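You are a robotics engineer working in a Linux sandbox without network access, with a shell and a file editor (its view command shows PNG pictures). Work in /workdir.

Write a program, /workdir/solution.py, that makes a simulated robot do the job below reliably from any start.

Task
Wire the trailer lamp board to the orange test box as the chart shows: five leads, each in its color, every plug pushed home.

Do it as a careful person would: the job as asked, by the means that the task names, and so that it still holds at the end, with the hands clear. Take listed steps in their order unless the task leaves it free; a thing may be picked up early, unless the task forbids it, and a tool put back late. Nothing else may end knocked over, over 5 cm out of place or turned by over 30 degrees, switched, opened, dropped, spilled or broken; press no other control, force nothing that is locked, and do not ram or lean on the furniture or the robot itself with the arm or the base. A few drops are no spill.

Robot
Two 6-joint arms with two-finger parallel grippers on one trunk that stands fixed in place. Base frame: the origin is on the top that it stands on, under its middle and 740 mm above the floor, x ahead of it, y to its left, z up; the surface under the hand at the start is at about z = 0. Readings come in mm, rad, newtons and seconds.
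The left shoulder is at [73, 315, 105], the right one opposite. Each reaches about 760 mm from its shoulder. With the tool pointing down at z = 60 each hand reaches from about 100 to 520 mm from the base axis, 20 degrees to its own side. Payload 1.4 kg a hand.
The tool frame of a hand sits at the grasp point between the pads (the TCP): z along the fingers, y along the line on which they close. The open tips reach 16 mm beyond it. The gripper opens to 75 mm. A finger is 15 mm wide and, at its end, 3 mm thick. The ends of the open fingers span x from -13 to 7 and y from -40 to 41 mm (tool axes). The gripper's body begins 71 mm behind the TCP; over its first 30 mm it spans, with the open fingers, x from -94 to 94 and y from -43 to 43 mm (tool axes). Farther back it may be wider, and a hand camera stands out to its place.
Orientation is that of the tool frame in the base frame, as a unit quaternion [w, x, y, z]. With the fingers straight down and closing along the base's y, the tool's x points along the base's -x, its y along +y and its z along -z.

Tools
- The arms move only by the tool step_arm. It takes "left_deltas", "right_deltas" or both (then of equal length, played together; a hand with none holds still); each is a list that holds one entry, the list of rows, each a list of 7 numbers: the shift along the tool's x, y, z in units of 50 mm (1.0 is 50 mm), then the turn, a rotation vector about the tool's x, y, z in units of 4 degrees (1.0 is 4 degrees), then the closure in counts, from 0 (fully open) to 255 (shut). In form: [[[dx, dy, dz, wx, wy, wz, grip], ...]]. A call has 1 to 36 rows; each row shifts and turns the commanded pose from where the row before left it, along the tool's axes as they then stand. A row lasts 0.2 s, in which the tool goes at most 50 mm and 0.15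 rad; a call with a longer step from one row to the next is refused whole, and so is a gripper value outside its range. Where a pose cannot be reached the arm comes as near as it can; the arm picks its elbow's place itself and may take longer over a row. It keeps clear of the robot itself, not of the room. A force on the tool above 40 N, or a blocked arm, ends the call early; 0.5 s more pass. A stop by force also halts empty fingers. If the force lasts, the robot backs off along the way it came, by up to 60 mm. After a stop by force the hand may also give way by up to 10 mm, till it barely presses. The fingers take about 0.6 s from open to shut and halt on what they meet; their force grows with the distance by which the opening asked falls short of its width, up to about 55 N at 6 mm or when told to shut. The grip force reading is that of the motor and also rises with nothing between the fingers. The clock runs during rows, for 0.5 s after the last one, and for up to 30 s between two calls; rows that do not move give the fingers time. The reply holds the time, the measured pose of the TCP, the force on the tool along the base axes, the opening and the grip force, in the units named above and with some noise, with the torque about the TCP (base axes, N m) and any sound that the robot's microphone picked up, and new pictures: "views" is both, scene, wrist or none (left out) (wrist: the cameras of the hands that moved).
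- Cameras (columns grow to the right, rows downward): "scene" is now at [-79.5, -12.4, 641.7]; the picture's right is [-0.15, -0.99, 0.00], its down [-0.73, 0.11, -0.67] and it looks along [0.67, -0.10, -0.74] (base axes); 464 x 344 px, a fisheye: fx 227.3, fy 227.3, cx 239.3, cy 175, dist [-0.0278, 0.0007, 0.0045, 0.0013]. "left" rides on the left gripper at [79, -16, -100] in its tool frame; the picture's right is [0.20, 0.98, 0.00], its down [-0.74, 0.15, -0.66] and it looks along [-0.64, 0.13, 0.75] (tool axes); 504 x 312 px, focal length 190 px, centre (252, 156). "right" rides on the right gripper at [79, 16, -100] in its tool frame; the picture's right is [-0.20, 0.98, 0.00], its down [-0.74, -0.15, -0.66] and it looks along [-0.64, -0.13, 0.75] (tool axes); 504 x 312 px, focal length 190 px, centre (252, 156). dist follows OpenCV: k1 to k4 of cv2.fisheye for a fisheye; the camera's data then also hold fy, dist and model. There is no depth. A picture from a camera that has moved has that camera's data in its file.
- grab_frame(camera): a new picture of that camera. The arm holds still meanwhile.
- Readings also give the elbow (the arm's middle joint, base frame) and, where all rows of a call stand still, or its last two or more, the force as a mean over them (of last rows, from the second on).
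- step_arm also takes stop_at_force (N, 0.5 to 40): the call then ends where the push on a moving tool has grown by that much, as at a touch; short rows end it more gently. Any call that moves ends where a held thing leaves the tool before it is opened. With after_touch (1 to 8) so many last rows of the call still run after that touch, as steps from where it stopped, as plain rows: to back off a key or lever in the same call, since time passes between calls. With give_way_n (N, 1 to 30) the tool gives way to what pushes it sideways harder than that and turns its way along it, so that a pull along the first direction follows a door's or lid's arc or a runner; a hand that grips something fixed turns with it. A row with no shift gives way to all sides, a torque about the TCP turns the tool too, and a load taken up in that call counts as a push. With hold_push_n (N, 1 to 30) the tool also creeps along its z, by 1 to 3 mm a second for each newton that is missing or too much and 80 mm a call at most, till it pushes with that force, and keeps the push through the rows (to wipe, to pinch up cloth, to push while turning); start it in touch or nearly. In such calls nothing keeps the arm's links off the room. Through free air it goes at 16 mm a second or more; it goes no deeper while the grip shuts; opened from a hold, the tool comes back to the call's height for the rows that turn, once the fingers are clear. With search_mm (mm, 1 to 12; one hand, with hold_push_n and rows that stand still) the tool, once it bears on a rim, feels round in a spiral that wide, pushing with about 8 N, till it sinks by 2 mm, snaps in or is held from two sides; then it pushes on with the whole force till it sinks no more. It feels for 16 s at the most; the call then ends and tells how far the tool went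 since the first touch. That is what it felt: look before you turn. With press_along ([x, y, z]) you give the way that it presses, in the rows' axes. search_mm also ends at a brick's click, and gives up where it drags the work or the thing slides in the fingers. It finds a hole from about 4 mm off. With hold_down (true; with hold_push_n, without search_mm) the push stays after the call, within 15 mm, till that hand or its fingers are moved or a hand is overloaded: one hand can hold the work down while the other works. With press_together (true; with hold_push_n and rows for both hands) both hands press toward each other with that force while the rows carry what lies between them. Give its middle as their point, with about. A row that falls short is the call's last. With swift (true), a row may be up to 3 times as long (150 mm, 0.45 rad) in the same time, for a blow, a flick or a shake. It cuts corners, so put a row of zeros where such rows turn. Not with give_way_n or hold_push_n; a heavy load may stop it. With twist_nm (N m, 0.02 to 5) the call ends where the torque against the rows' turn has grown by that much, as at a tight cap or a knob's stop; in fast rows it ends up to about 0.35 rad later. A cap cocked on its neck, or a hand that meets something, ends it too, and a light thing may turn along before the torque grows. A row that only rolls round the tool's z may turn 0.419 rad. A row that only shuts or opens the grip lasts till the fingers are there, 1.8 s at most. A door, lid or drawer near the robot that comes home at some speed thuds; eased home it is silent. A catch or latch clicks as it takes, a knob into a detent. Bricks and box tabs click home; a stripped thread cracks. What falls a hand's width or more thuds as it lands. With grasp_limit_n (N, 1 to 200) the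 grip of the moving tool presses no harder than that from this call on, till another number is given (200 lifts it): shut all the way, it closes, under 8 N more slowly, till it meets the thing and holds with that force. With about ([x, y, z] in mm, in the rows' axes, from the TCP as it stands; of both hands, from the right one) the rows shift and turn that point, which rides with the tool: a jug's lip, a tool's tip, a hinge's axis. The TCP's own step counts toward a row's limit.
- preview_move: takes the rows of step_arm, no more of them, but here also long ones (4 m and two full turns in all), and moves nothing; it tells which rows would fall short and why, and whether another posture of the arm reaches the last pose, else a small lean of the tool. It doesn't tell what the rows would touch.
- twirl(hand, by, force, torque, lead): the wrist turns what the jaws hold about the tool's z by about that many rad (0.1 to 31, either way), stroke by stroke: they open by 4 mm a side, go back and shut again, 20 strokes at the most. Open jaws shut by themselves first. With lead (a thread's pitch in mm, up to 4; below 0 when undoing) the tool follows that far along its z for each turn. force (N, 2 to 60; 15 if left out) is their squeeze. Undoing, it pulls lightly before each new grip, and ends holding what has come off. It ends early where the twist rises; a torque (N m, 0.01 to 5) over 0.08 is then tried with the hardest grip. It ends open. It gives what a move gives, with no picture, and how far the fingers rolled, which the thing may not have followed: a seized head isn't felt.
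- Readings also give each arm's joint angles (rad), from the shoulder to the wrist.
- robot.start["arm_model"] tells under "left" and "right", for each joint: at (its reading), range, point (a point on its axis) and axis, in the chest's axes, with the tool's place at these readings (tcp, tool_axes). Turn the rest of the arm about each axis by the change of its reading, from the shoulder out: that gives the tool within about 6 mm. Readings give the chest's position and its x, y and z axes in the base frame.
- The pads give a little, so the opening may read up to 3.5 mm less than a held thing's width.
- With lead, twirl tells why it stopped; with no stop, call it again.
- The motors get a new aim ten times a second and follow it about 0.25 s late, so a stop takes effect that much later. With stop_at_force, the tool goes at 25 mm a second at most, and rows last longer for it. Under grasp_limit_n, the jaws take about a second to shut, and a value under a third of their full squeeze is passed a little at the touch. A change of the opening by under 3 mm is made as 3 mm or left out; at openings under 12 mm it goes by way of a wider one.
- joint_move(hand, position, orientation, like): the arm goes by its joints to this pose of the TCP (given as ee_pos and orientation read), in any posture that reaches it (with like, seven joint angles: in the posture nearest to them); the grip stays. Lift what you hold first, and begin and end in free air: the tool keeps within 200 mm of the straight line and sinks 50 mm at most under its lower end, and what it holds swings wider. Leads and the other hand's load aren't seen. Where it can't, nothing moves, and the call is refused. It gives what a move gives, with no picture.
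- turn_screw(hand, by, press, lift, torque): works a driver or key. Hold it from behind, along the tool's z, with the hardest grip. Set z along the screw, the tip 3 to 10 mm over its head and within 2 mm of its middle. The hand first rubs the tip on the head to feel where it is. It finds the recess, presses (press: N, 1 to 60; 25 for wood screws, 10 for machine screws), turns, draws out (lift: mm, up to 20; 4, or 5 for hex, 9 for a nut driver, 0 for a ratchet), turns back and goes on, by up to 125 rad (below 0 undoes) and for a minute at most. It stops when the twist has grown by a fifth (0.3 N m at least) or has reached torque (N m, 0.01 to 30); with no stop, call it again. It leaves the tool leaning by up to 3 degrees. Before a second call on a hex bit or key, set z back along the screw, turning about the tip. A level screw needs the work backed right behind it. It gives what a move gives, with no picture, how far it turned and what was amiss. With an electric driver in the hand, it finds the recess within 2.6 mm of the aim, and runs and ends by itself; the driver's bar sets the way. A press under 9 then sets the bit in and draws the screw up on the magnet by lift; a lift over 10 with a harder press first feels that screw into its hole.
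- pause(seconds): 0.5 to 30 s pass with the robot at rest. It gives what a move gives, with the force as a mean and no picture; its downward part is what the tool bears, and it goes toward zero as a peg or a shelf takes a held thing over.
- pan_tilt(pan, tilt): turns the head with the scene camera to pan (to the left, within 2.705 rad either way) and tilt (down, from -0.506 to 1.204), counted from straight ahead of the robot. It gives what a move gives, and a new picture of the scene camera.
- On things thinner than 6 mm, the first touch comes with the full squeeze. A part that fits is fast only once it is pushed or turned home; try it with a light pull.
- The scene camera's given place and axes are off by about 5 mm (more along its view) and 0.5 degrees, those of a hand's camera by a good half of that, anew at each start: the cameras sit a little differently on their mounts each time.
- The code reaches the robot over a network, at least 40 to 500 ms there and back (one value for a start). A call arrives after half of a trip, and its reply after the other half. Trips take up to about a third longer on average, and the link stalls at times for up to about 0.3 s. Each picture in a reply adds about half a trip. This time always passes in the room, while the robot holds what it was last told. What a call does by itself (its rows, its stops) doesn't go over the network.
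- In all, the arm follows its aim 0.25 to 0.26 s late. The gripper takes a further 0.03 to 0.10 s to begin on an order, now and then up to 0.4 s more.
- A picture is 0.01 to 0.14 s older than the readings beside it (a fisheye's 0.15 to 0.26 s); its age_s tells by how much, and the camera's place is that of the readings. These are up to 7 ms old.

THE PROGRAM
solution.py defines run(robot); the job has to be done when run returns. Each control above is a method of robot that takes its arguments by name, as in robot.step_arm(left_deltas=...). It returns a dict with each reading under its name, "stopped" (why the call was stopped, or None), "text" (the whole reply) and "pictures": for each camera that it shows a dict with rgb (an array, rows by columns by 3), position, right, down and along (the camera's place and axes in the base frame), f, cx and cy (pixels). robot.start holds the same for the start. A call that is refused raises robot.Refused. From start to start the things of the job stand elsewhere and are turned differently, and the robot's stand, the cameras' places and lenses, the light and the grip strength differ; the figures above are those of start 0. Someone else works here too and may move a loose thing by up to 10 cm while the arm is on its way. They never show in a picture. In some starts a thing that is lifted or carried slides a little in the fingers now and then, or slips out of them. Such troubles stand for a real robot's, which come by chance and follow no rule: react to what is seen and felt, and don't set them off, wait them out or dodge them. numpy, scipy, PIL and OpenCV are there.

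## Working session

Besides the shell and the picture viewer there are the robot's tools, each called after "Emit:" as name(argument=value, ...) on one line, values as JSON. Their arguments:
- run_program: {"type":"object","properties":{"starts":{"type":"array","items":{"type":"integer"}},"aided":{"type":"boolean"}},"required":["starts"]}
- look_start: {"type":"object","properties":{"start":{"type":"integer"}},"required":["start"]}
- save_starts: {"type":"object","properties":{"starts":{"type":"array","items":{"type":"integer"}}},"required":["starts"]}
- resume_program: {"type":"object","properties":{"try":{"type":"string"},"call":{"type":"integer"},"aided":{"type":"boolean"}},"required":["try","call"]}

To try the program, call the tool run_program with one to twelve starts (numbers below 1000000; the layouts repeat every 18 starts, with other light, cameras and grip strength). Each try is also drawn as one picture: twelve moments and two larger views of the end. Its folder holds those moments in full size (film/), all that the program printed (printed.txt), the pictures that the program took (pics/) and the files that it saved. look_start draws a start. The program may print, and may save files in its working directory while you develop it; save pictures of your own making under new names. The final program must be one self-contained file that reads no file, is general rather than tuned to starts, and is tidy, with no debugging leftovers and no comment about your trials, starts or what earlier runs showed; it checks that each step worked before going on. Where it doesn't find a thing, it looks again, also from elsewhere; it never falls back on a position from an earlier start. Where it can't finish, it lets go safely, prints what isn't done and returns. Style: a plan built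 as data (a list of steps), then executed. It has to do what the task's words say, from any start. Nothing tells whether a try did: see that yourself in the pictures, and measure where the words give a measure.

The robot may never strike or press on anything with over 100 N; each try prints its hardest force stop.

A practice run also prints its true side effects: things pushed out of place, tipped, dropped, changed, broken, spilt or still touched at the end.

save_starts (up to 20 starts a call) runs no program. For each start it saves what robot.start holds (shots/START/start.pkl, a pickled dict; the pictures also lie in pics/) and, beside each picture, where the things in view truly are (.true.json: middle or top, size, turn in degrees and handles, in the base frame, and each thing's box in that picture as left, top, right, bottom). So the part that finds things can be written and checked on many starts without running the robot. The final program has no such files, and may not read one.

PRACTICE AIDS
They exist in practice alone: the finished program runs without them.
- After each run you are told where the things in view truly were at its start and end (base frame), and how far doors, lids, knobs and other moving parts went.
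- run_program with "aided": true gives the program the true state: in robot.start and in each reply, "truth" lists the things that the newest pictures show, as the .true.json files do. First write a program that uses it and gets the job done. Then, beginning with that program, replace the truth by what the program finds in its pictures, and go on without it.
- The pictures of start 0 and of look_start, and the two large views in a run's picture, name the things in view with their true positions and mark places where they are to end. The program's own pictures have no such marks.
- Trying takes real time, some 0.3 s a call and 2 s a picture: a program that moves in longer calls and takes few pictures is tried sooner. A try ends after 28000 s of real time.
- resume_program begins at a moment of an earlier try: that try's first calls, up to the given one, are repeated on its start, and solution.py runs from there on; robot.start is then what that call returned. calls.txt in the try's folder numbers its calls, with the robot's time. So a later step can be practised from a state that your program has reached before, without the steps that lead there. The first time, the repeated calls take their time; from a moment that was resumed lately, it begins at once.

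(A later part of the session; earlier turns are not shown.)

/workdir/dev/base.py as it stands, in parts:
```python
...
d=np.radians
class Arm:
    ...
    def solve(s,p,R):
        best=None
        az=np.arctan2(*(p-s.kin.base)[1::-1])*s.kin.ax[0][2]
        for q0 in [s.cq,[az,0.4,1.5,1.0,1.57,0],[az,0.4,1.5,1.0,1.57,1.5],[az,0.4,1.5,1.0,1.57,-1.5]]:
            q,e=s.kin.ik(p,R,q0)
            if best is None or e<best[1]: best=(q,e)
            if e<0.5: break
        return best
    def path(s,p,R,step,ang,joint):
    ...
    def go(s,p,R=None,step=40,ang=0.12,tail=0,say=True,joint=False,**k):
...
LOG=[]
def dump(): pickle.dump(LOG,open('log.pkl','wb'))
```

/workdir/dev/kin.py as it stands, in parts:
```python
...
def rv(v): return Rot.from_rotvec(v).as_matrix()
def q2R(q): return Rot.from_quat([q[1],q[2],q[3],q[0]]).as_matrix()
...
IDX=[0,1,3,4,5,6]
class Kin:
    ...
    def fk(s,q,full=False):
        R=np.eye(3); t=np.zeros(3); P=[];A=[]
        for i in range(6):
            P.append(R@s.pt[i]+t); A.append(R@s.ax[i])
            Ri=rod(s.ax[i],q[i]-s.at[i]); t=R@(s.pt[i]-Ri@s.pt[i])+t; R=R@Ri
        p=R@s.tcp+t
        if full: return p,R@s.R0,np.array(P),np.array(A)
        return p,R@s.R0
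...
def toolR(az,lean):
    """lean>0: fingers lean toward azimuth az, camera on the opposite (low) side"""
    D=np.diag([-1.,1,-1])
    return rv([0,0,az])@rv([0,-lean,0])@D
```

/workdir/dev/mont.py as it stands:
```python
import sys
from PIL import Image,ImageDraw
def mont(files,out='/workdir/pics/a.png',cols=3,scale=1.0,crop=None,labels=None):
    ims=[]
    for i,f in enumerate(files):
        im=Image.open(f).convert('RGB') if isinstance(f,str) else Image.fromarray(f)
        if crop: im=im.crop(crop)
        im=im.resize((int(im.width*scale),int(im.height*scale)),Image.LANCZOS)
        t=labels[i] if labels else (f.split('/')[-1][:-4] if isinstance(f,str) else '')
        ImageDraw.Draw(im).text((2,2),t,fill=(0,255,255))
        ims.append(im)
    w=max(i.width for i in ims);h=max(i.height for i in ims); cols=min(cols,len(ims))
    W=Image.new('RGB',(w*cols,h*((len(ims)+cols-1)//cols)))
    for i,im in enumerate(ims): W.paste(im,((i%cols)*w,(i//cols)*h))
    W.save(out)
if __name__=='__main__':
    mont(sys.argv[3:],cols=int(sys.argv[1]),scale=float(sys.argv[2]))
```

View /workdir/pics/a.png

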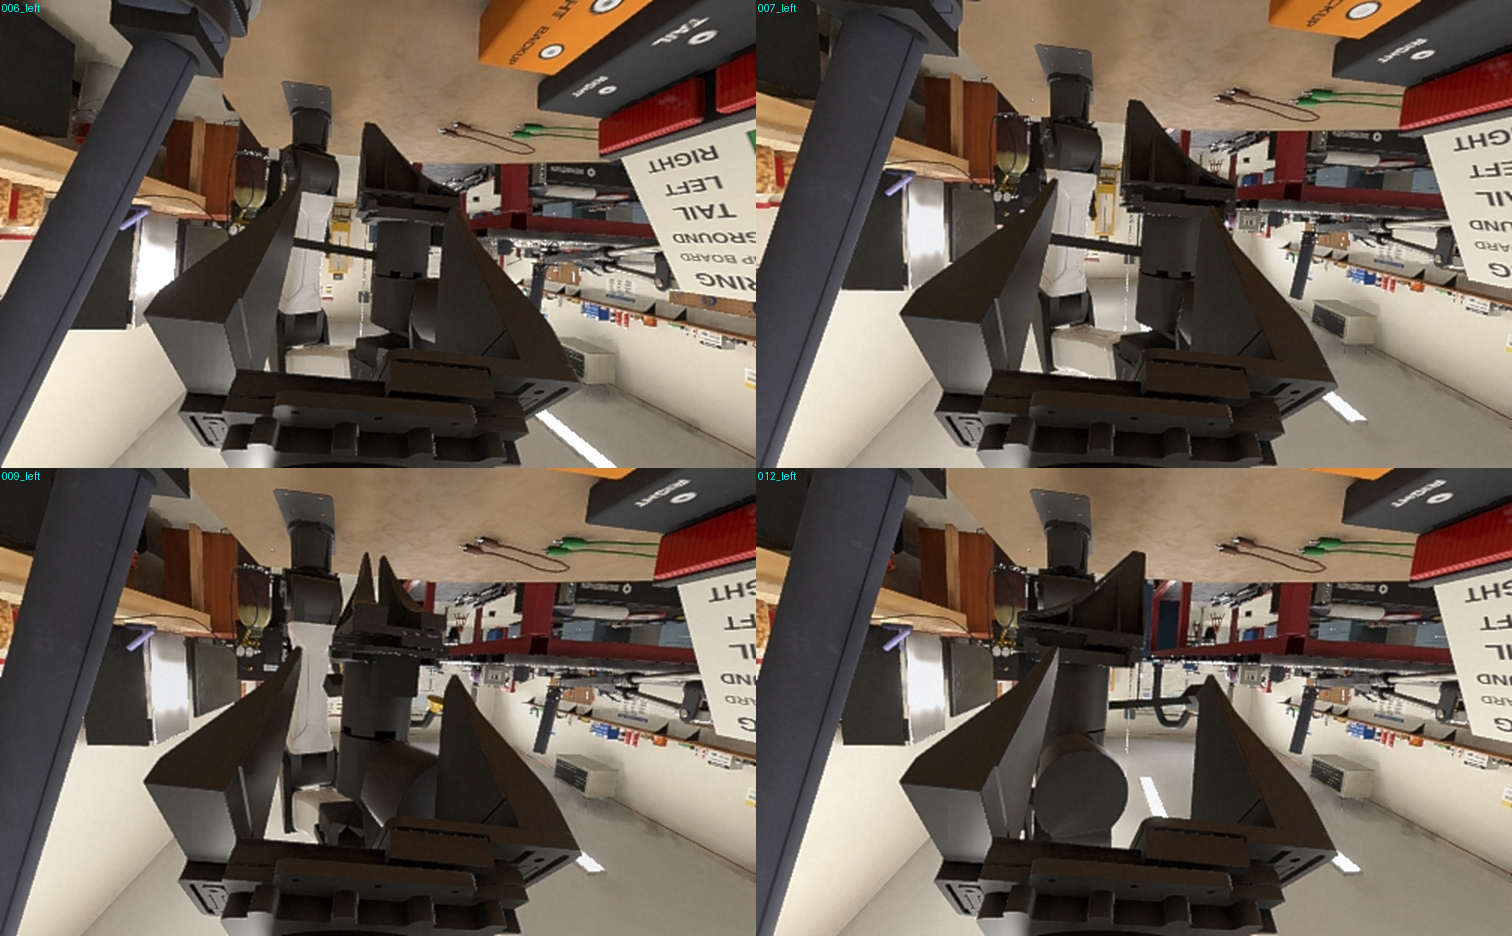

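```bash
cd /workdir; cat > dev/e4.py <<'E'
def run(robot):
    rng=np.random.default_rng(0)
    try:
        L=Arm(robot,'left'); R=Arm(robot,'right')
        T={t['name']:t for t in robot.start['truth']}
        r=robot.pan_tilt(pan=0.0,tilt=1.0)
        for A,sg in ((L,1),(R,-1)):
            A.go([250,sg*420,160],toolR(d(sg*20),d(10)),joint=True)
        r=robot.grab_frame(camera='scene'); LOG.append(r)
        T.update({t['name']:t for t in r['truth']})
        c=np.array(T['five way test box']['centre'])
        for A,sg in ((L,1),(R,-1)):
            A.grip=210
            n=0
            while n<16:
                p=np.array([c[0]+rng.uniform(30,150),c[1]+rng.uniform(-120,120),rng.uniform(120,170)])
                az=np.arctan2(*(p-A.kin.base)[1::-1])
                Rt=toolR(az*rng.uniform(0,1)+rng.uniform(-.4,.4),d(rng.uniform(-5,25)))
                q,e=A.solve(p,Rt)
                if e>0.5: continue
                n+=1
                A.go(p,Rt,joint=True,views='wrist',tail=1)
            A.go([250,sg*420,160],toolR(d(sg*20),d(10)),joint=True)
    finally: dump()
E
cat dev/kin.py dev/base.py dev/e4.py > solution.py
```

```text
(no output)
```

Emit:
run_program(starts=[0,4,2], aided=true)

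```text
start 0: the program ran to its end; ended at 83 s after 38 calls; force stops 0; side effects: none; picture: runs/006_start0/film.png
truly, at the start (base frame, mm): white test lead middle [333.0, 497.0, 2.0]; white bullet plug middle [206.0, 479.0, 7.0], turned 106.0 degrees; white bullet plug middle [215.0, 448.0, 7.0], turned 106.0 degrees; brown test lead middle [335.0, -290.0, 6.0]; brown bullet plug middle [213.0, -320.0, 7.0], turned 109.0 degrees; brown bullet plug middle [223.0, -350.0, 7.0], turned 109.0 degrees; yellow test lead middle [420.0, 562.0, 2.0]; yellow bullet plug middle [293.0, 551.0, 7.0], turned 101.0 degrees; yellow bullet plug middle [299.0, 521.0, 7.0], turned 109.0 degrees; green test lead middle [486.0, -372.0, 2.0]; green bullet plug middle [382.0, -298.0, 7.0], turned 62.0 degrees; green bullet plug middle [367.0, -326.0, 6.0], turned 62.0 degrees; blue test lead middle [537.0, 323.0, 2.0]; trailer lamp board middle [368.0, 38.0, 46.0], turned -89.0 degrees; wiring chart middle [545.0, 32.0, 133.0], turned -90.0 degrees; five way test box middle [220.0, 40.0, 24.0], turned -90.0 degrees
truly, at the end (base frame, mm): white test lead middle [333.0, 497.0, 2.0]; white bullet plug middle [206.0, 479.0, 7.0], turned 106.0 degrees; white bullet plug middle [215.0, 448.0, 7.0], turned 106.0 degrees; brown test lead middle [335.0, -290.0, 6.0]; brown bullet plug middle [213.0, -320.0, 7.0], turned 109.0 degrees; brown bullet plug middle [223.0, -350.0, 7.0], turned 109.0 degrees; yellow test lead middle [420.0, 562.0, 2.0]; yellow bullet plug middle [293.0, 551.0, 7.0], turned 101.0 degrees; yellow bullet plug middle [299.0, 521.0, 7.0], turned 109.0 degrees; green test lead middle [486.0, -372.0, 2.0]; green bullet plug middle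 [382.0, -298.0, 7.0], turned 62.0 degrees; green bullet plug middle [367.0, -326.0, 6.0], turned 62.0 degrees; blue test lead middle [537.0, 323.0, 2.0]; blue bullet plug middle [416.0, 365.0, 7.0], turned 78.0 degrees; blue bullet plug middle [409.0, 333.0, 7.0], turned 78.0 degrees; five way test box middle [220.0, 40.0, 24.0], turned -90.0 degrees
.   0.7 -2.1] [1.1 0.5 0.9] F [ 3.4 -3.1  2. ] open 13.1 None []
left t 36.3 cmd [361.3 152.3 120.7] err [-1.4 -2.8 -4. ] [ 0.3  1.6 -1.3] F [ 3.5 -2.3  1.4] open 13.1 None []
left t 38.5 cmd [267.8 153.4 164.5] err [ 1.4  2.  -4.5] [ 0.4 -0.5  1. ] F [-1.3  1.2 -2.2] open 13.1 None []
left t 40.4 cmd [346.2 141.6 133.3] err [-1.5 -2.4 -4.7] [ 0.4  1.6 -1.2] F [ 3.7 -2.6  1.3] open 13.1 None []
left t 42.7 cmd [254.9  95.7 150.7] err [ 2.5  3.8 -0.5] [ 0.4 -0.9 -0.6] F [-3.3  2.8 -2.7] open 13.1 None []
left t 45.6 cmd [250. 420. 160.] err [-1.1  0.1  1.3] [-0.7  0.8  1.7] F [1.9 1.8 2.2] open 13.1 None []
right t 49.5 cmd [356.6 -25.8 126.2] err [-7.3 -3.2  3.5] [0.2 1.1 0.9] F [-4.5 -4.3 -1.9] open 12.7 None []
right t 51.1 cmd [347.1  54.5 134.4] err [-0.  -1.7  4.5] [ 0.6 -0.8 -0.8] F [-5.5 -7.3 -3.5] open 12.7 None []
right t 52.9 cmd [298.8 138.4 122.2] err [-6.2 -5.1  5.3] [ 0.3  1.  -0.3] F [-4.2 -7.5 -1.7] open 12.7 None []
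right t 54.9 cmd [251.2   7.6 123.9] err [-3.3  1.4 -3.5] [-0.5  1.2  1.2] F [1.6 5.1 2. ] open 12.7 None []
right t 57.3 cmd [312.8 -58.7 169.1] err [ -1.2   3.4 -10.8] [-0.7  1.5  1.2] F [-0.4  0.4 -2. ] open 12.7 None []
right t 59.3 cmd [271.3  13.1 123.1] err [ 1.1 -2.8 -0.1] [ 0.3 -0.8 -0.6] F [-3.7 -5.4 -3. ] open 12.7 None []
right t 60.9 cmd [330.8  -3.7 155.5] err [ -3.1  -2.8 -12.1] [-1.1  2.4 -0.5] F [-1.2 -0.6 -1.6] open 12.7 None []
right t 62.9 cmd [261.1  58.9 129.9] err [ 1.7 -3.1 -7.1] [-1.4  0.5 -1. ] F [2.1 5.6 2.4] open 12.7 None []
right t 64.8 cmd [339.3 124.4 126.9] err [0.3 1.5 2.8] [ 0.5 -0.7 -0.8] F [-5.4 -6.3 -3.8] open 12.7 None []
right t 66.5 cmd [351.2  21.8 169. ] err [ 3.   3.4 -2.5] [ 0.2 -0.8 -0.6] F [3.7 4.2 2.3] open 12.7 None []
right t 68.3 cmd [359.7  34.3 163.2] err [-0.5 -1.2  4.5] [0.9 0.2 0.9] F [-5.5 -5.6 -4.5] open 12.7 None []
right t 70.2 cmd [318.5 -57.5 139.6] err [ 0.6  0.3 -4.4] [-1.5  0.5  1.1] F [3.8 3.6 1.9] open 12.7 None []
right t 73.1 cmd [300.8  60.7 126.1] err [-1.9 -5.6  2.8] [-0.5  0.  -1.1] F [-1.5 -3.8 -1.1] open 12.7 None []
right t 75.0 cmd [357.6  60.  122. ] err [-4.1  1.1  4.1] [ 1.  -0.2  1. ] F [-5.4 -5.4 -2.1] open 12.7 None []
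right t 77.0 cmd [333.5  -1.3 128.8] err [-0.1  0.6  3.2] [ 0.2 -1.4  0.8] F [-2.7 -1.5 -1.1] open 12.7 None []
right t 79.5 cmd [363.2 -32.2 145.6] err [-4.5  4.2 -5.6] [-0.5  1.6  1.4] F [2.5 3.8 2.1] open 12.7 None []
right t 83.2 cmd [ 250. -420.  160.] err [ 5.1 -2.9 -0.6] [-0.9  0.3 -1.4] F [ 2.2 -1.3  1.7] open 12.7 None []

start 4: the program ran to its end; ended at 83 s after 38 calls; force stops 0; side effects: none; picture: runs/006_start4/film.png
truly, at the start (base frame, mm): white test lead middle [383.0, 563.0, 5.0]; white bullet plug middle [257.0, 571.0, 7.0], turned 99.0 degrees; white bullet plug middle [262.0, 539.0, 7.0], turned 99.0 degrees; brown test lead middle [433.0, -321.0, 2.0]; brown bullet plug middle [320.0, -262.0, 7.0], turned 70.0 degrees; brown bullet plug middle [309.0, -292.0, 6.0], turned 70.0 degrees; yellow test lead middle [496.0, 588.0, 2.0]; yellow bullet plug middle [368.0, 583.0, 7.0], turned 100.0 degrees; green test lead middle [558.0, -238.0, 2.0]; green bullet plug middle [430.0, -231.0, 7.0], turned 94.0 degrees; green bullet plug middle [433.0, -263.0, 7.0], turned 94.0 degrees; blue bullet plug middle [471.0, 383.0, 7.0], turned 114.0 degrees; wiring chart middle [581.0, 54.0, 133.0], turned -90.0 degrees; trailer lamp board middle [410.0, 90.0, 46.0], turned -90.0 degrees; five way test box middle [270.0, 90.0, 24.0], turned -90.0 degrees
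truly, at the end (base frame, mm): white test lead middle [383.0, 563.0, 5.0]; white bullet plug middle [262.0, 539.0, 7.0], turned 99.0 degrees; brown test lead middle [433.0, -321.0, 2.0]; brown bullet plug middle [320.0, -262.0, 7.0], turned 70.0 degrees; brown bullet plug middle [309.0, -292.0, 6.0], turned 70.0 degrees; yellow test lead middle [496.0, 588.0, 2.0]; green test lead middle [558.0, -238.0, 2.0]; green bullet plug middle [430.0, -231.0, 7.0], turned 94.0 degrees; green bullet plug middle [433.0, -263.0, 7.0], turned 94.0 degrees; blue test lead middle [580.0, 450.0, 2.0]; five way test box middle [270.0, 90.0, 24.0], turned -90.0 degrees; trailer lamp board middle [410.0, 90.0, 46.0], turned -90.0 degrees
2.3 120.7] err [-1.8 -1.7  7.7] [-0.7 -0.3 -1.5] F [0.9 0.6 2.4] open 13.2 None []
left t 29.4 cmd [317.8 203.4 164.5] err [-0.9  3.8 -0.4] [ 0.2 -0.5  1.3] F [-3.3  2.1 -2.9] open 13.2 None []
left t 31.1 cmd [396.2 191.6 133.3] err [-1.4 -3.3 -3.1] [ 0.1  1.5 -1.3] F [ 4.  -2.7  1.9] open 13.2 None []
left t 33.3 cmd [304.9 145.7 150.7] err [-2.   5.3  0.1] [ 0.4 -0.8 -0.3] F [-4.4  2.9 -2.6] open 13.2 None []
left t 35.3 cmd [406.6  24.2 126.2] err [-4.7 -0.3  5.7] [-0.6  0.5  0.8] F [-7.1  5.6 -3.3] open 13.2 None []
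left t 39.0 cmd [250. 420. 160.] err [1.  0.1 3.4] [0.3 0.7 1.1] F [3.2 0.9 2.7] open 13.2 None []
right t 43.8 cmd [301.2  57.6 123.9] err [-4.3 -5.4  1.3] [-0.   0.8  0.8] F [-3.3 -5.3 -2.5] open 13.6 None []
right t 45.8 cmd [362.8  -8.7 169.1] err [ 0.6 -3.1 -4.8] [-0.1  0.7  0.8] F [-3.  -2.3 -2.9] open 13.6 None []
right t 48.4 cmd [311.1 108.9 129.8] err [ 2.  -1.8 11.7] [ 0.9 -0.5 -1.2] F [0.8 0.3 2.4] open 13.6 None []
right t 50.4 cmd [350.8 110.7 126.1] err [6.8 8.1 3.6] [ 2.  -1.6 -1. ] F [-2.1 -3.2 -1.5] open 13.6 None []
right t 54.0 cmd [389.8  -9.2 141.3] err [ -2.6   3.2 -10.2] [-0.7  1.4  1.1] F [4.8 4.6 2.7] open 13.6 None []
right t 55.9 cmd [311.4 -28.8 136.1] err [ 2.4 -1.6 -4.8] [-0.8  0.6 -1.6] F [2.9 3.8 1. ] open 13.6 None []
right t 58.8 cmd [301.4  85.9 129.1] err [ 2.1 -1.5  2.4] [ 0.2 -0.5 -1.2] F [-3.  -5.1 -2. ] open 13.6 None []
right t 60.9 cmd [317.2 -26.7 141.7] err [-1.4  1.1  4. ] [ 1.1 -0.3  1.2] F [-3.1 -3.5 -2.6] open 13.6 None []
right t 62.9 cmd [318.3  17.8 141.6] err [ 0.8  1.  -5.8] [-0.7  1.7  0.8] F [3.8 4.9 1.8] open 13.6 None []
right t 66.5 cmd [390.    9.3 154.5] err [-0.1  0.8  4.6] [ 0.6 -1.1 -1.2] F [-5.7 -4.5 -3.3] open 13.6 None []
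right t 68.8 cmd [317.9  -9.  156.9] err [ 4.5  2.9 -6.3] [-0.6  0.2 -1.2] F [4.6 5.3 2.7] open 13.6 None []
right t 71.6 cmd [393.   17.2 134.8] err [-4.  -0.1  5.8] [0.3 0.4 1.4] F [-6.1 -5.6 -3.4] open 13.6 None []
right t 73.1 cmd [391.1 -11.9 139. ] err [ 4.1 -0.2 -8.7] [-1.   0.7  0.4] F [3.5 3.9 2. ] open 13.6 None []
right t 75.4 cmd [366.1  11.7 139.3] err [ 1.9 -1.8 -8.4] [-1.3  1.2 -1.1] F [3.9 3.9 0.2] open 13.6 None []
right t 77.5 cmd [371.9 -23.2 137. ] err [-2.   2.4 -8.4] [-0.4  1.4  1.4] F [5.2 5.3 3.1] open 13.6 None []
right t 79.5 cmd [311.2  28.1 160.2] err [ 1.2 -0.2 -7. ] [-1.1  0.8 -1. ] F [2.8 3.6 2.4] open 13.6 None []
right t 83.4 cmd [ 250. -420.  160.] err [ 4.5 -1.7 -1.6] [-0.8  0.3 -0.8] F [ 2.6 -1.3  1.8] open 13.6 None []

start 2: the program ran to its end; ended at 87 s after 38 calls; force stops 0; side effects: none; picture: runs/006_start2/film.png
truly, at the start (base frame, mm): white test lead middle [404.0, 593.0, 2.0]; brown test lead middle [454.0, -202.0, 2.0]; brown bullet plug middle [337.0, -151.0, 7.0], turned 73.0 degrees; brown bullet plug middle [328.0, -181.0, 6.0], turned 73.0 degrees; yellow test lead middle [486.0, 670.0, 2.0]; green test lead middle [403.0, -335.0, 2.0]; green bullet plug middle [282.0, -293.0, 7.0], turned 78.0 degrees; green bullet plug middle [276.0, -324.0, 6.0], turned 78.0 degrees; blue test lead middle [510.0, 419.0, 2.0]; blue bullet plug middle [401.0, 487.0, 7.0], turned 65.0 degrees; blue bullet plug middle [388.0, 458.0, 7.0], turned 65.0 degrees; trailer lamp board middle [410.0, 140.0, 46.0], turned -90.0 degrees; five way test box middle [257.0, 140.0, 24.0], turned -90.0 degrees; wiring chart middle [610.0, 138.0, 133.0], turned -90.0 degrees
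truly, at the end (base frame, mm): white test lead middle [404.0, 593.0, 2.0]; white bullet plug middle [276.0, 587.0, 7.0], turned 100.0 degrees; white bullet plug middle [281.0, 556.0, 6.0], turned 100.0 degrees; brown test lead middle [454.0, -202.0, 2.0]; yellow test lead middle [486.0, 670.0, 2.0]; yellow bullet plug middle [358.0, 676.0, 7.0], turned 95.0 degrees; yellow bullet plug middle [360.0, 644.0, 7.0], turned 95.0 degrees; green test lead middle [403.0, -335.0, 2.0]; green bullet plug middle [282.0, -293.0, 7.0], turned 78.0 degrees; green bullet plug middle [276.0, -324.0, 6.0], turned 78.0 degrees; blue test lead middle [510.0, 419.0, 2.0]; blue bullet plug middle [401.0, 487.0, 7.0], turned 65.0 degrees; blue bullet plug middle [388.0, 458.0, 7.0], turned 65.0 degrees; five way test box middle [257.0, 140.0, 24.0], turned -90.0 degrees; trailer lamp board middle [410.0, 140.0, 46.0], turned -90.0 degrees
5.6] err [ 1.8  0.6 -0.2] [0.8 0.3 0.7] F [ 2.9 -2.9  2.2] open 12.9 None []
left t 30.1 cmd [398.3 252.3 120.7] err [-1.5 -3.   6.9] [-0.6 -0.3 -1.1] F [-0.2 -0.9  1.8] open 12.9 None []
left t 32.0 cmd [304.8 253.4 164.5] err [ 0.5  3.3 -3.5] [ 0.7 -0.2  0.9] F [-1.8  1.2 -2.2] open 12.9 None []
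left t 33.6 cmd [383.2 241.6 133.3] err [-1.   1.  -2.2] [ 0.3  1.3 -0.5] F [ 4.2 -1.   2. ] open 12.9 None []
left t 35.4 cmd [291.8 195.7 150.7] err [-0.3  4.5 -1.3] [ 0.4 -0.8 -0.7] F [-4.   1.3 -3.5] open 12.9 None []
left t 37.4 cmd [250. 420. 160.] err [-1.3 -0.4  1.7] [-0.2  1.1  1.6] F [2.6 2.  2.5] open 12.9 None []
right t 42.7 cmd [288.2 107.6 123.9] err [-3.8  0.1  5.2] [0.9 0.2 1.2] F [-3.9 -7.1 -3.8] open 12.9 None []
right t 45.1 cmd [298.1 158.9 129.9] err [ 0.4 -6.6  5.7] [-0.4  0.1 -1.2] F [-1.4 -3.1  0.1] open 12.9 None []
right t 48.8 cmd [376.8  40.8 141.3] err [ 1.   4.3 -8.7] [-0.1  0.8  1.1] F [3.7 3.1 1.4] open 12.9 None []
right t 50.8 cmd [298.4  21.1 136.1] err [ 2.3 -2.6 -6.5] [-1.5  0.8 -1.1] F [3.3 4.8 1.9] open 12.9 None []
right t 53.6 cmd [288.5 135.9 129.1] err [ 2.4 -1.8  4.4] [ 0.8 -0.5 -1.2] F [-3.4 -5.1 -2. ] open 12.9 None []
right t 56.8 cmd [305.3  67.8 141.6] err [-0.5  5.9 -9.3] [-0.2  0.8  1.5] F [2.5 5.6 1.5] open 12.9 None []
right t 63.2 cmd [358.9  26.8 137. ] err [ 1.4 -1.7  4. ] [-0.  -0.9  0.8] F [-5.8 -6.5 -2.5] open 12.9 None []
right t 65.5 cmd [298.2  78.1 160.2] err [ 1.2 -1.  -9.2] [-1.6  0.8 -1.1] F [4.2 6.7 3.1] open 12.9 None []
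right t 66.6 cmd [306.5  90.5 154. ] err [-0.2  0.7  5.9] [ 1.  -0.8 -0.9] F [-3.4 -5.7 -2.6] open 12.9 None []
right t 68.8 cmd [303.2  47.2 146.1] err [-0.8  4.6 -6.9] [-0.4  0.8  1.2] F [4.  6.5 3.2] open 12.9 None []
right t 71.2 cmd [395.8  23.2 150.2] err [ -2.9  -0.6 -10.1] [-1.2  1.9  0.3] F [5.3 5.5 3. ] open 12.9 None []
right t 73.3 cmd [291.1  52.  161.6] err [ 5.1  4.  -6.6] [-0.2 -0.3 -1. ] F [4.  5.5 2.9] open 12.9 None []
right t 75.5 cmd [351.8  37.2 137.4] err [-2.2 -2.8  8.6] [ 0.2 -0.5  0.6] F [-0.6 -0.4  1.6] open 12.9 None []
right t 77.1 cmd [327.8  23.2 166.6] err [ 0.3 -0.7 -2.9] [-0.5  0.7  0.9] F [3.5 4.5 3.5] open 12.9 None []
right t 80.2 cmd [300.8 135.3 155.9] err [ 2.2 -1.   4.6] [ 0.7 -0.7 -1.1] F [-3.5 -6.9 -3.6] open 12.9 None []
right t 83.2 cmd [381.5  36.8 136. ] err [0.5 2.2 4.3] [ 0.9 -0.6  1.1] F [-1.3 -1.5  0.6] open 12.9 None []
right t 87.3 cmd [ 250. -420.  160.] err [0.6 0.1 1.2] [ 0.1  0.9 -0.5] F [ 2.7 -0.7  2.1] open 12.9 None []
```

```bash
cd /workdir; ls runs
```

```text
002_start5
003_start0
004_start0
005_start4
006_start0
006_start2
006_start4
```

```bash
cd /workdir; cat > dev/cal1.py <<'E'
import sys,pickle; sys.path.insert(0,'dev')
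from kin import *
import cv2
from scipy.optimize import least_squares
np.set_printoptions(precision=2,suppress=True,linewidth=200)
def rings(rgb):
    g=rgb.min(2).astype(np.float32)
    g2=cv2.resize(g,None,fx=3,fy=3,interpolation=cv2.INTER_CUBIC)
    hi=cv2.dilate(g2,np.ones((41,41))); lo=cv2.erode(g2,np.ones((41,41)))
    m=((g2>(hi+lo)/2)&(hi-lo>50)).astype(np.uint8)
    cs,h=cv2.findContours(m,cv2.RETR_CCOMP,cv2.CHAIN_APPROX_NONE)
    out=[]
    for c,k in zip(cs,h[0]):
        if k[3]>=0 or k[2]<0 or len(c)<40 or len(c)>400: continue
        (x,y),(a,b),t=cv2.fitEllipse(c)
        A=cv2.contourArea(c)
        if abs(A/(np.pi*a*b/4)-1)>0.03: continue
        hc=cs[k[2]]; r=cv2.contourArea(hc)/A
        if not 0.02<r<0.25 or np.hypot(*(hc[:,0].mean(0)-[x,y]))>0.12*b: continue
        out.append([(x+.5)/3,(y+.5)/3,a/3,b/3,r])
    return np.array(out).reshape(-1,5)
def camR(p): return Rot.from_matrix(np.array([p['right'],p['down'],p['along']]).T).as_matrix()
def load(run):
    L=pickle.load(open(f'runs/{run}/log.pkl','rb')); V=[]; T={}
    for r in L[2:]:
        for t in r.get('truth',[]): T[t['name']]=t
        for s,p in r.get('pictures',{}).items():
            if s!='scene': V.append((s,r,p,rings(p['rgb'])))
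    return L[0],T,V
if __name__=='__main__':
  for run in ['006_start0','006_start4']:
    st,T,V=load(run)
    B=np.array(T['five way test box']['centre']); D=np.array(T['trailer lamp board']['centre'])
    for s,r,p,G in V[::4]:
        R=camR(p); o=[]
        for x,y,a,b,q in G:
            v=R@[(x-p['cx'])/p['f'],(y-p['cy'])/p['f'],1]
            P=p['position']+v*(48-p['position'][2])/v[2]
            if P[0]<B[0]+60: o.append(('B',*(P-B)[:2].round().astype(int).tolist(),round(float(b/p['f']*(48-p['position'][2])/v[2]),1)))
            else:
                P=p['position']+v*(30-p['position'][2])/v[2]; o.append(('D',*(P-D)[:2].round().astype(int).tolist()))
        print(s,sorted(o))
E
python3 dev/cal1.py
```

```text
left [('D', -31, 149), ('D', -20, 71), ('D', -10, -1), ('D', 0, -75), ('D', 13, -163)]
left [('D', -23, 149), ('D', -13, 65), ('D', -5, -9), ('D', 4, -84), ('D', 14, -170)]
left [('D', -15, 150), ('D', -3, 66), ('D', 9, -11), ('D', 21, -90), ('D', 405, -482)]
left [('D', -19, 144), ('D', -8, 58), ('D', 2, -20), ('D', 13, -102)]
right [('D', -41, 159), ('D', -30, 76), ('D', -20, 4), ('D', -10, -69), ('D', 1, -152), ('D', 359, -453)]
right [('D', -34, 75), ('D', -24, 4), ('D', -14, -68), ('D', -3, -151), ('D', 358, -474)]
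right [('D', -17, 162), ('D', -5, 78), ('D', 6, 3)]
right [('B', 4, 98, 18.3), ('B', 10, 48, 18.1), ('D', -29, 174), ('D', -17, 90), ('D', -6, 16), ('D', 4, -58)]
left [('B', 6, 53, 24.0), ('D', -33, 157), ('D', -28, 79), ('D', -23, 11), ('D', -19, -58), ('D', -14, -138)]
left [('D', -31, 152), ('D', -25, 72), ('D', -20, 1), ('D', -14, -71), ('D', -7, -155)]
left [('D', -31, 150), ('D', -20, 2)]
left [('B', 3, 97, 16.9), ('B', 6, 47, 17.9), ('B', 9, -4, 19.2), ('B', 13, -55, 20.8), ('B', 16, -107, 22.3), ('D', -33, 153), ('D', -27, 73), ('D', -22, 3), ('D', -17, -68), ('D', -11, -151)]
right [('B', 8, -88, 17.3), ('B', 9, -38, 14.9), ('B', 11, 14, 16.6), ('B', 12, 68, 18.5), ('B', 13, 125, 19.9), ('D', -16, -139), ('D', -11, -56), ('D', -2, 99), ('D', 3, 196)]
right [('D', -12, -143), ('D', -9, -58), ('D', -7, 20), ('D', -4, 103), ('D', 269, -450)]
right [('B', 8, -88, 17.5), ('B', 9, -37, 17.9), ('B', 10, 16, 20.6), ('B', 10, 71, 23.7), ('B', 11, 128, 26.1), ('D', -14, -138), ('D', -7, 22), ('D', -3, 103), ('D', 243, -446)]
right [('D', -14, -140), ('D', -12, -54), ('D', -10, 24), ('D', -9, 107), ('D', 295, -475)]
```

```bash
cd /workdir; cat > dev/cal2.py <<'E'
from cal1 import *
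def world(T,g):
    out=[]
    for name,u,v,z in (('five way test box',[100,50,0,-50,-100],g[0],g[1]),('trailer lamp board',[g[4],g[5],0,-g[5],-g[4]],g[2],g[3])):
        t=T[name]; a=np.radians(t['yaw']+90); c=np.array(t['centre'])
        out+=[[c[0]+np.cos(a)*v-np.sin(a)*k,c[1]+np.sin(a)*v+np.cos(a)*k,z] for k in u]
    return np.array(out)
def proj(P,pos,R,p):
    c=(P-pos)@R; return c[:,:2]/c[:,2:]*p['f']+[p['cx'],p['cy']]
def assoc(W,p,G):
    best=None
    R=camR(p); uv=proj(W,p['position'],R,p)
    if len(G)<3: return []
    for i in range(len(G)):
        for j in range(10):
            o=G[i,:2]-uv[j]
            if np.hypot(*o)>30: continue
            D=np.linalg.norm(G[:,None,:2]-(uv+o)[None],axis=2)
            sc=np.minimum(D.min(1),16).sum()+0.1*np.hypot(*o)
            if best is None or sc<best[0]: best=(sc,[(k,D[k].argmin()) for k in range(len(G)) if D[k].min()<16])
    return best[1] if best else []
g0=[10,48,-20,30,150,70]
def data(run):
    st,T,V=load(run); W=world(T,g0); O=[]
    for s,r,p,G in V:
        a=assoc(W,p,G)
        if len(a)>=3: O.append((s,r,p,G[[k for k,_ in a],:2],[j for _,j in a]))
    return st,T,O
def model(kin,r,p,x):
    s=kin.side; q=np.array(r[s+'_joint angles'])[IDX]
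    p0,R0,P,A=kin.fk(q,True)
    pe=np.array(r[s+'_ee_pos']); Re=q2R(r[s+'_orientation'])
    cp=Re.T@(p['position']-pe); cR=Re.T@camR(p)
    m=[(P[3]*0.5+P[2]*0.5,1.0),(P[2]*.5+P[1]*.5,1.3),(P[4],0.8),(p0-R0[:,2]*110-R0[:,0]*40,0.9)]
    tau=np.zeros(6)
    for j in range(6):
        for k,(c,w) in enumerate(m):
            if j<=[2,1,3,5][k]: tau[j]+=A[j]@np.cross(c-P[j],[0,0,-9.8*w])/1000
    p1,R1=kin.fk(q+x[:6]+np.r_[0,x[12:15],x[14],0]*tau)
    pt=pe+p1-p0; Rt=R1@R0.T@Re
    return pt+Rt@(cp+x[6:9]),Rt@rv(x[9:12])@cR
if __name__=='__main__':
  for run in ['006_start0','006_start4','006_start2']:
    st,T,O=data(run)
    K={s:Kin(st,s) for s in ('left','right')}
    for s in K: K[s].side=s
    def res(x,comp):
        W=world(T,x[:6]); W[5:,:2]+=x[6:8]; a=x[8]; c=W[7].copy(); W[5:]=(W[5:]-c)@rv([0,0,a]).T+c
        out=[]
        for s,r,p,uv,j in O:
            xx=x[9:24] if s=='left' else x[24:39]
            pos,R=model(K[s],r,p,xx*np.r_[np.ones(12),np.ones(3)*comp])
            out.append((proj(W[j],pos,R,p)-uv).ravel())
        pr=np.r_[np.ones(6)/0.05,np.ones(3)/3,np.ones(3)/0.006,np.ones(3)/0.02]
        return np.r_[np.concatenate(out),x[9:24]*pr,x[24:39]*pr,x[6:8],x[8]/0.01,(x[1]-48)]
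    for comp in (0,1):
        f=least_squares(res,np.r_[g0,np.zeros(33)],args=(comp,),loss='soft_l1',x_scale='jac',max_nfev=25)
        x=f.x; e=res(x,comp)[:-34]
        print(run,len(O),comp,'rms',e.std().round(2),'med',np.median(abs(e)).round(2),x[:9])
        for xx in (x[9:24],x[24:39]): print('    dq',np.degrees(xx[:6]),'cam',xx[6:9],np.degrees(xx[9:12]),'comp',np.degrees(xx[12:]))
E
cd /workdir; PYTHONPATH=dev python3 dev/cal2.py
```

```text
Traceback (most recent call last):
  File "/workdir/dev/cal2.py", line 1, in <module>
    from cal1 import *
  File "/workdir/dev/cal1.py", line 3, in <module>
    import cv2
ModuleNotFoundError: No module named 'cv2'
```

```bash
cd /workdir; time python3 dev/cal2.py
```

```text
006_start0 30 0 rms 0.84 med 0.44 [ 10.55  47.67 -19.43  35.94 150.2   70.19  -0.01   0.49  -0.  ]
    dq [ 0.25  1.18  0.51 -0.82 -0.22 -4.66] cam [-1.66  4.   -3.59] [-0.32  0.01 -0.03] comp [-0.  0.  0.]
    dq [ 0.36  0.64  1.59 -1.61  1.37  6.84] cam [ 3.25 -4.11 -8.35] [-0.   -0.28  0.12] comp [0. 0. 0.]
006_start0 30 1 rms 0.84 med 0.43 [ 11.11  47.79 -18.75  35.67 150.43  70.28  -0.01   0.43  -0.  ]
    dq [ 0.25  1.7  -0.05 -0.63 -0.16 -4.65] cam [-1.43  4.54 -3.7 ] [-0.2  -0.03 -0.04] comp [-0.03  0.04 -0.04]
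    dq [ 0.11  0.63  0.8  -1.42  1.11  6.65] cam [  2.85  -3.54 -10.33] [ 0.03 -0.27  0.12] comp [ 0.02  0.14 -0.51]
006_start4 28 0 rms 1.15 med 0.66 [  8.69  47.6  -19.84  37.97 150.43  70.17  -0.    -1.5   -0.01]
    dq [ 3.16 -1.55  1.78 -3.42  3.2  -1.46] cam [ 6.76  2.16 -4.81] [ 0.19 -0.9  -0.05] comp [0. 0. 0.]
    dq [-0.22  0.86  0.66  0.67  2.48  0.35] cam [ 0.9   1.69 -8.22] [-0.18  0.4  -0.02] comp [0. 0. 0.]
006_start4 28 1 rms 1.1 med 0.62 [  9.36  47.79 -19.14  38.55 150.45  70.11  -0.    -1.66  -0.01]
    dq [ 3.07 -2.91  3.78 -4.33  3.15 -1.63] cam [ 5.38  1.32 -5.3 ] [ 0.   -0.59 -0.03] comp [ 0.08 -0.19  0.32]
    dq [-0.2   1.71 -5.67  2.2   2.56  0.38] cam [ 2.22  1.61 -5.22] [-0.12  0.4  -0.02] comp [-0.04  0.79 -0.64]
006_start2 30 0 rms 0.86 med 0.5 [ 14.13  47.2  -16.1   36.3  150.13  70.02   0.     1.49   0.  ]
    dq [ 0.13  0.7   0.71 -1.53  1.37 -0.87] cam [-4.04  0.28 -2.86] [0.06 0.1  0.03] comp [-0. -0.  0.]
    dq [ 0.66  0.79 -0.53 -2.    0.15  0.34] cam [-1.15 -0.98  3.67] [ 0.76 -0.06  0.02] comp [0. 0. 0.]
006_start2 30 1 rms 0.84 med 0.46 [ 14.92  47.42 -15.06  36.   150.42  70.14  -0.     1.59   0.  ]
    dq [-0.03  1.7   0.82 -1.42  1.32 -0.97] cam [-3.82  0.24 -4.78] [0.14 0.01 0.03] comp [-0.06 -0.06 -0.2 ]
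    dq [ 0.56  1.41 -3.81 -1.08  0.16  0.28] cam [-1.12 -1.17  2.9 ] [0.61 0.03 0.02] comp [-0.01  0.41 -0.63]
real	0m54.742s
user	1m1.025s
sys	0m0.811s
```

```bash
cd /workdir; cat > dev/t2.py <<'E'
from cal1 import *
from mont import mont
import json
from PIL import Image
f='runs/003_start0/pics/019_right'
p=json.load(open(f+'.json')); im=np.array(Image.open(f+'.png').convert('RGB')); R=camR(p)
def ortho(im,p,c,yaw,z,w=80,h=40,k=8):
    R=camR(p); u,v=np.meshgrid((np.arange(w*k)-w*k/2)/k,(np.arange(h*k)-h*k/2)/k)
    P=np.stack([c[0]+u*np.cos(yaw)+v*np.sin(yaw),c[1]+u*np.sin(yaw)-v*np.cos(yaw),0*u+z],-1)
    C=(P-p['position'])@R
    return cv2.remap(im,(C[...,0]/C[...,2]*p['f']+p['cx']-.5).astype('f'),(C[...,1]/C[...,2]*p['f']+p['cy']-.5).astype('f'),cv2.INTER_CUBIC)
a=[ortho(im,p,[223,-350],np.radians(19),6.5)]
for s,side,c,y in [(0,'left',[215,448],16),(0,'right',[367,-326],-28),(0,'left',[293,551],11)]:
    p=pickle.load(open(f'shots/{s}/start.pkl','rb'))['pictures'][side]
    a.append(ortho(p['rgb'],p,c,np.radians(y),6.5))
mont(a,cols=2)
E
python3 dev/t2.py
```

```text
(no output)
```

View /workdir/pics/a.png

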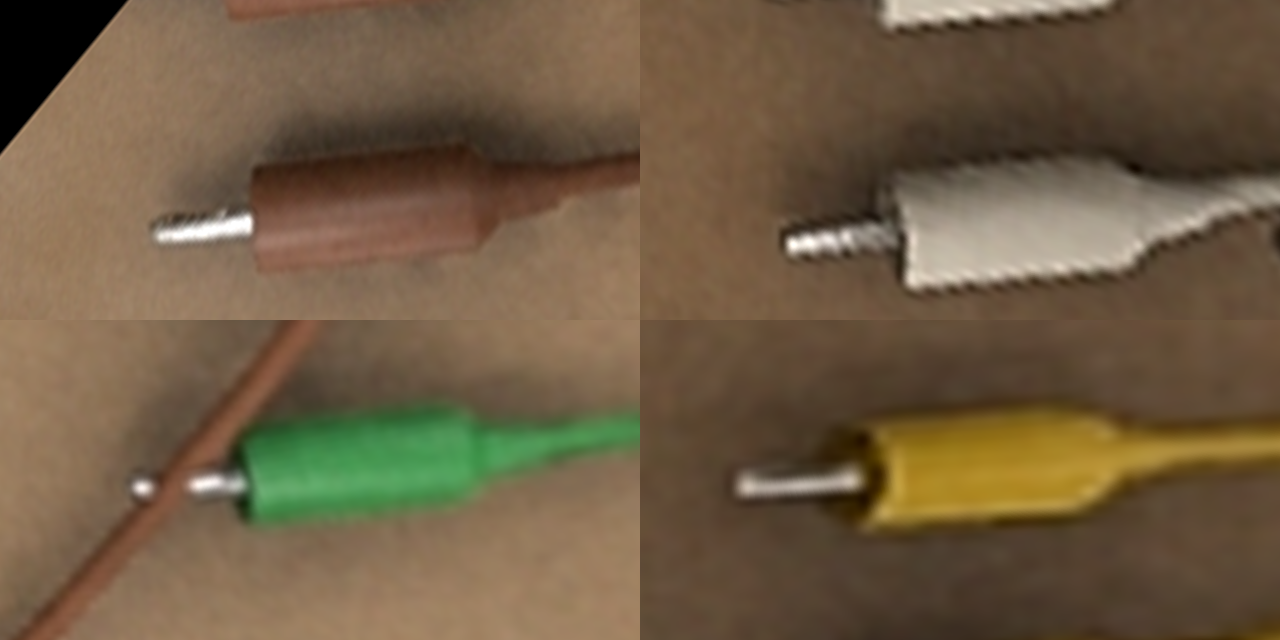

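```bash
cd /workdir; cat > dev/t3.py <<'E'
from cal1 import *
from mont import mont
L=pickle.load(open('runs/005_start4/log.pkl','rb'))
out=[]
last=None
for r in L[2:]:
    if 'right_ee_pos' in r: last=r
    p=r.get('pictures',{}).get('left')
    if p is None: continue
    pe=np.array(last['right_ee_pos']); Re=q2R(last['right_orientation']); R=camR(p); k=4
    u,v=np.meshgrid(np.arange(-130*k,130*k)/k,np.arange(-150*k,50*k)/k)
    C=(pe+u[...,None]*Re[:,0]+v[...,None]*Re[:,2]-p['position'])@R
    im=cv2.remap(p['rgb'],(C[...,0]/C[...,2]*p['f']+p['cx']-.5).astype('f'),(C[...,1]/C[...,2]*p['f']+p['cy']-.5).astype('f'),cv2.INTER_CUBIC)
    im=(255*(im/255)**0.6).astype(np.uint8)
    im[::40,::8]=(0,255,0); im[::8,::40]=(0,255,0); cv2.circle(im,(520,600),4,(255,0,0),-1)
    out.append(im)
mont([out[1],out[3]],cols=2,scale=0.7)
k=Kin(L[0],'right')
for r in L[2:8]:
    p,R=k.fk(np.array(r['right_joint angles'])[IDX]); print(p-r['right_ee_pos'],np.degrees(Rot.from_matrix(R.T@q2R(r['right_orientation'])).as_rotvec())) if 'right_ee_pos' in r else 0
E
python3 dev/t3.py 2>&1 | head -8
```

```text
[0.15 0.12 0.34] [-0.04  0.05 -0.1 ]
[ 0.59  0.09 -0.1 ] [0.01 0.12 0.01]
[-0.18 -0.16 -0.26] [-0.11 -0.11  0.01]
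[-0.08  0.04 -0.06] [ 0.   -0.11  0.01]
[ 0.13 -0.05  0.03] [-0.06 -0.03  0.  ]
[0.13 0.05 0.13] [-0.06 -0.03  0.12]
```

View /workdir/pics/a.png

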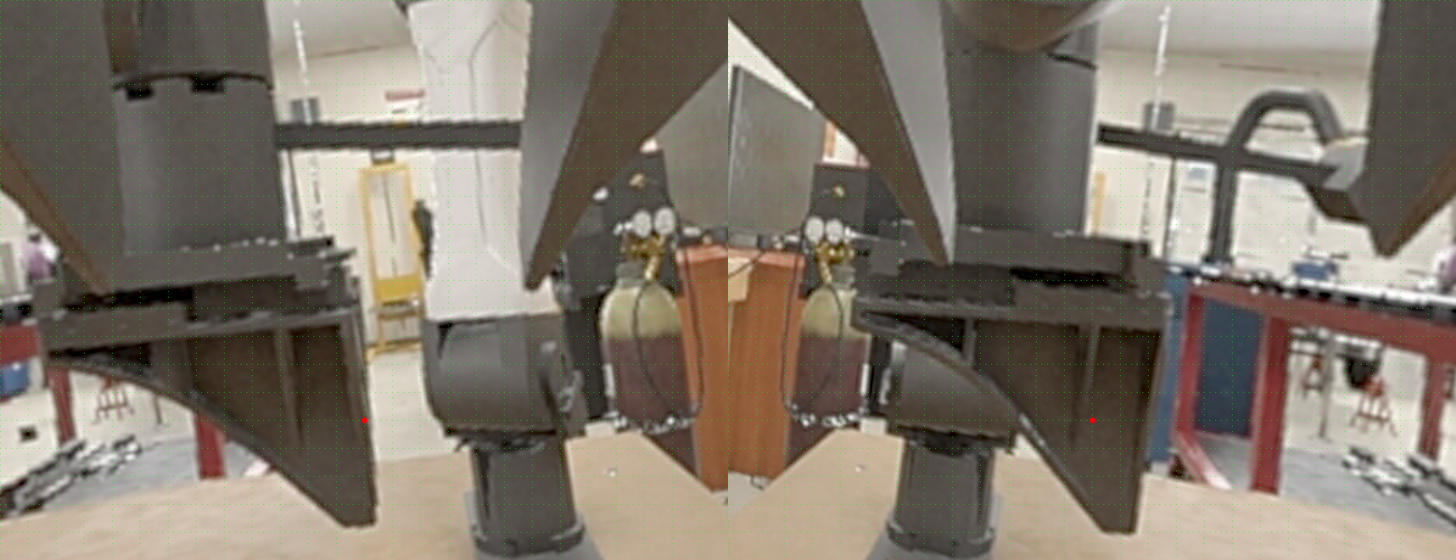

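```bash
cd /workdir; cat > dev/base.py <<'E'
import pickle,os,time
np.set_printoptions(precision=1,suppress=True,linewidth=200)
d=np.radians
OUT=open('out.txt','w')
def say(*a): print(*a,file=OUT,flush=True)
class Arm:
    def __init__(s,robot,side,dq=np.zeros(6)):
        s.r=robot; s.side=side; s.kin=Kin(robot.start,side); s.grip=0; s.dq=dq; s.note(robot.start); s.sync()
    def sync(s): s.cq=s.q.copy()
    @property
    def cp(s): return s.kin.fk(s.cq+s.dq)[0]
    @property
    def cR(s): return s.kin.fk(s.cq+s.dq)[1]
    def note(s,r):
        s.last=r
        s.q=np.array(r[s.side+'_joint angles'])[IDX]; s.p,s.R=s.kin.fk(s.q+s.dq)
        s.f=np.array(r[s.side+'_ft_force']); s.open=r[s.side+'_opening']
        LOG.append({k:v for k,v in r.items()})
        return r
    def ik(s,p,R,q0):
        s.kin.rng+=s.dq[:,None]; q,e=s.kin.ik(p,R,np.array(q0)+s.dq); s.kin.rng-=s.dq[:,None]
        return q-s.dq,e
    def solve(s,p,R):
        best=None
        az=np.arctan2(*(p-s.kin.base)[1::-1])*s.kin.ax[0][2]
        for q0 in [s.cq,[az,0.4,1.5,1.0,1.57,0],[az,0.4,1.5,1.0,1.57,1.5],[az,0.4,1.5,1.0,1.57,-1.5]]:
            q,e=s.ik(p,R,q0)
            if best is None or e<best[1]: best=(q,e)
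            if e<0.5: break
        return best
    def path(s,p,R,step,ang,joint):
        if joint:
            q,e=s.solve(p,R)
            if e>1: say('IK miss',p,e,np.round(q,2).tolist())
            for n in range(1,200):
                Q=[s.cq+(q-s.cq)*i/n for i in range(n+1)]; P=[s.kin.fk(x) for x in Q]
                if all(np.linalg.norm(a[0]-b[0])<step and Rot.from_matrix(a[1].T@b[1]).magnitude()<ang for a,b in zip(P,P[1:])): break
            return Q[1:]
        cp,cR=s.cp,s.cR
        w=Rot.from_matrix(cR.T@R).as_rotvec()
        n=int(max(1,np.ceil(np.linalg.norm(p-cp)/step),np.ceil(np.linalg.norm(w)/ang)))
        q=s.cq; Q=[]
        for i in range(1,n+1):
            q,e=s.ik(cp+(p-cp)*i/n,cR@rv(w*i/n),q); Q.append(q)
            if e>1: say('line miss',i,e,np.round(q,2).tolist())
        return Q
    def play(s,Q,tail=0,tag='',**k):
        rows=[]; a=s.kin.fk(s.cq)
        for q in Q:
            b=s.kin.fk(q)
            rows.append([*map(float,a[1].T@(b[0]-a[0])/50),*map(float,np.degrees(Rot.from_matrix(a[1].T@b[1]).as_rotvec())/4),int(s.grip)]); a=b
        rows+=[[0,0,0,0,0,0,int(s.grip)]]*tail
        for i in range(0,len(rows),36):
            r=s.note(s.r.step_arm(**{s.side+'_deltas':[rows[i:i+36]]},**k))
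        if len(Q): s.cq=Q[-1]
        extra=[l for l in r['text'].split('\n')[1:] if not l.startswith(('left_','right_','chest','head pan')) and 'joints allow' not in l]
        say(len(LOG)-2,tag,'t',r['time_s'],'at',s.p,'err',s.p-s.cp,'dq',np.degrees(s.q-s.cq),'F',s.f,'open',s.open,r[s.side+'_gripper_force'],r['stopped'] or '',extra or '')
        if r['stopped']: s.sync()
        return r
    def go(s,p,R=None,step=40,ang=0.12,joint=False,**k):
        p=np.array(p,float); R=s.cR if R is None else R
        return s.play(s.path(p,R,step,ang,joint),**k)
    def look(s):
        r=s.r.grab_frame(camera=s.side); LOG.append(dict(r)); return r
    def shut(s,g,**k):
        s.grip=g; return s.play([s.cq],**k)
    def dither(s,amp=(1.5,1.2,0.9,0.6,0.3),**k):
        q=s.cq.copy(); v=d(np.array([0.7,0.7,0.9,1.3,1.3,1.3]))*[1,1,-1,1,1,1]
        return s.play([q+v*a*(-1)**i for i,a in enumerate(amp)]+[q],**k)
def plugs(r,name,near):
    T=[t for t in r.get('truth',[]) if t['name'].startswith(name) and 'plug' in t['name']]
    if not T: return say('   not seen')
    t=min(T,key=lambda t:np.linalg.norm(np.array(t['centre'])-near)); say('   plug',t['centre'],'yaw',t['yaw'],'tilt',t['tilt'],t['foot_top_z']); return t
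LOG=[]
def dump(): pickle.dump(LOG,open('log.pkl','wb'))
E
cat > dev/e5.py <<'E'
def run(robot):
    try:
        L=Arm(robot,'left',d([0.25,1.18,0.51,-0.82,-0.22,-4.66])); R=Arm(robot,'right',d([0.36,0.64,1.59,-1.61,1.37,6.84]))
        A=R
        for p in ([300,-300,100],[400,-200,100],[250,-400,100],[450,-300,80]):
            A.go(p,toolR(0,0),joint=True); A.dither(tag='dither')
            A.go(np.array(p)+[10,10,10]); A.dither((2,1.6,1.2,0.9,0.6,0.3),tag='dither2')
        c=np.array([223,-350,0]); u=np.array([np.cos(d(19)),np.sin(d(19)),0])
        A.grip=150
        A.go(c+u*8+[0,0,50],toolR(d(19),0),joint=True); A.dither(views='wrist')
        A.go(c+u*8+[0,0,0],step=5,stop_at_force=8,views='wrist',tag='touch')
        plugs(A.shut(255,grasp_limit_n=15,tail=3,views='wrist'),'brown',A.p)
        plugs(A.go(A.cp+[0,0,50],views='wrist'),'brown',A.p)
        plugs(A.go([440,-400,90],toolR(d(-15),d(55)),joint=True,views='wrist'),'brown',A.p)
        plugs(A.go([440,-400,20],step=5,stop_at_force=8,views='wrist',tag='touch'),'brown',A.p)
        v=np.array([np.cos(d(-15)),np.sin(d(-15)),0])
        for i in range(5):
            plugs(A.go(A.cp-v*10+[0,0,-2],step=3,views='wrist',tag='drag'),'brown',A.p)
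    finally: dump()
E
cat dev/kin.py dev/base.py dev/e5.py > solution.py
```

```text
(no output)
```

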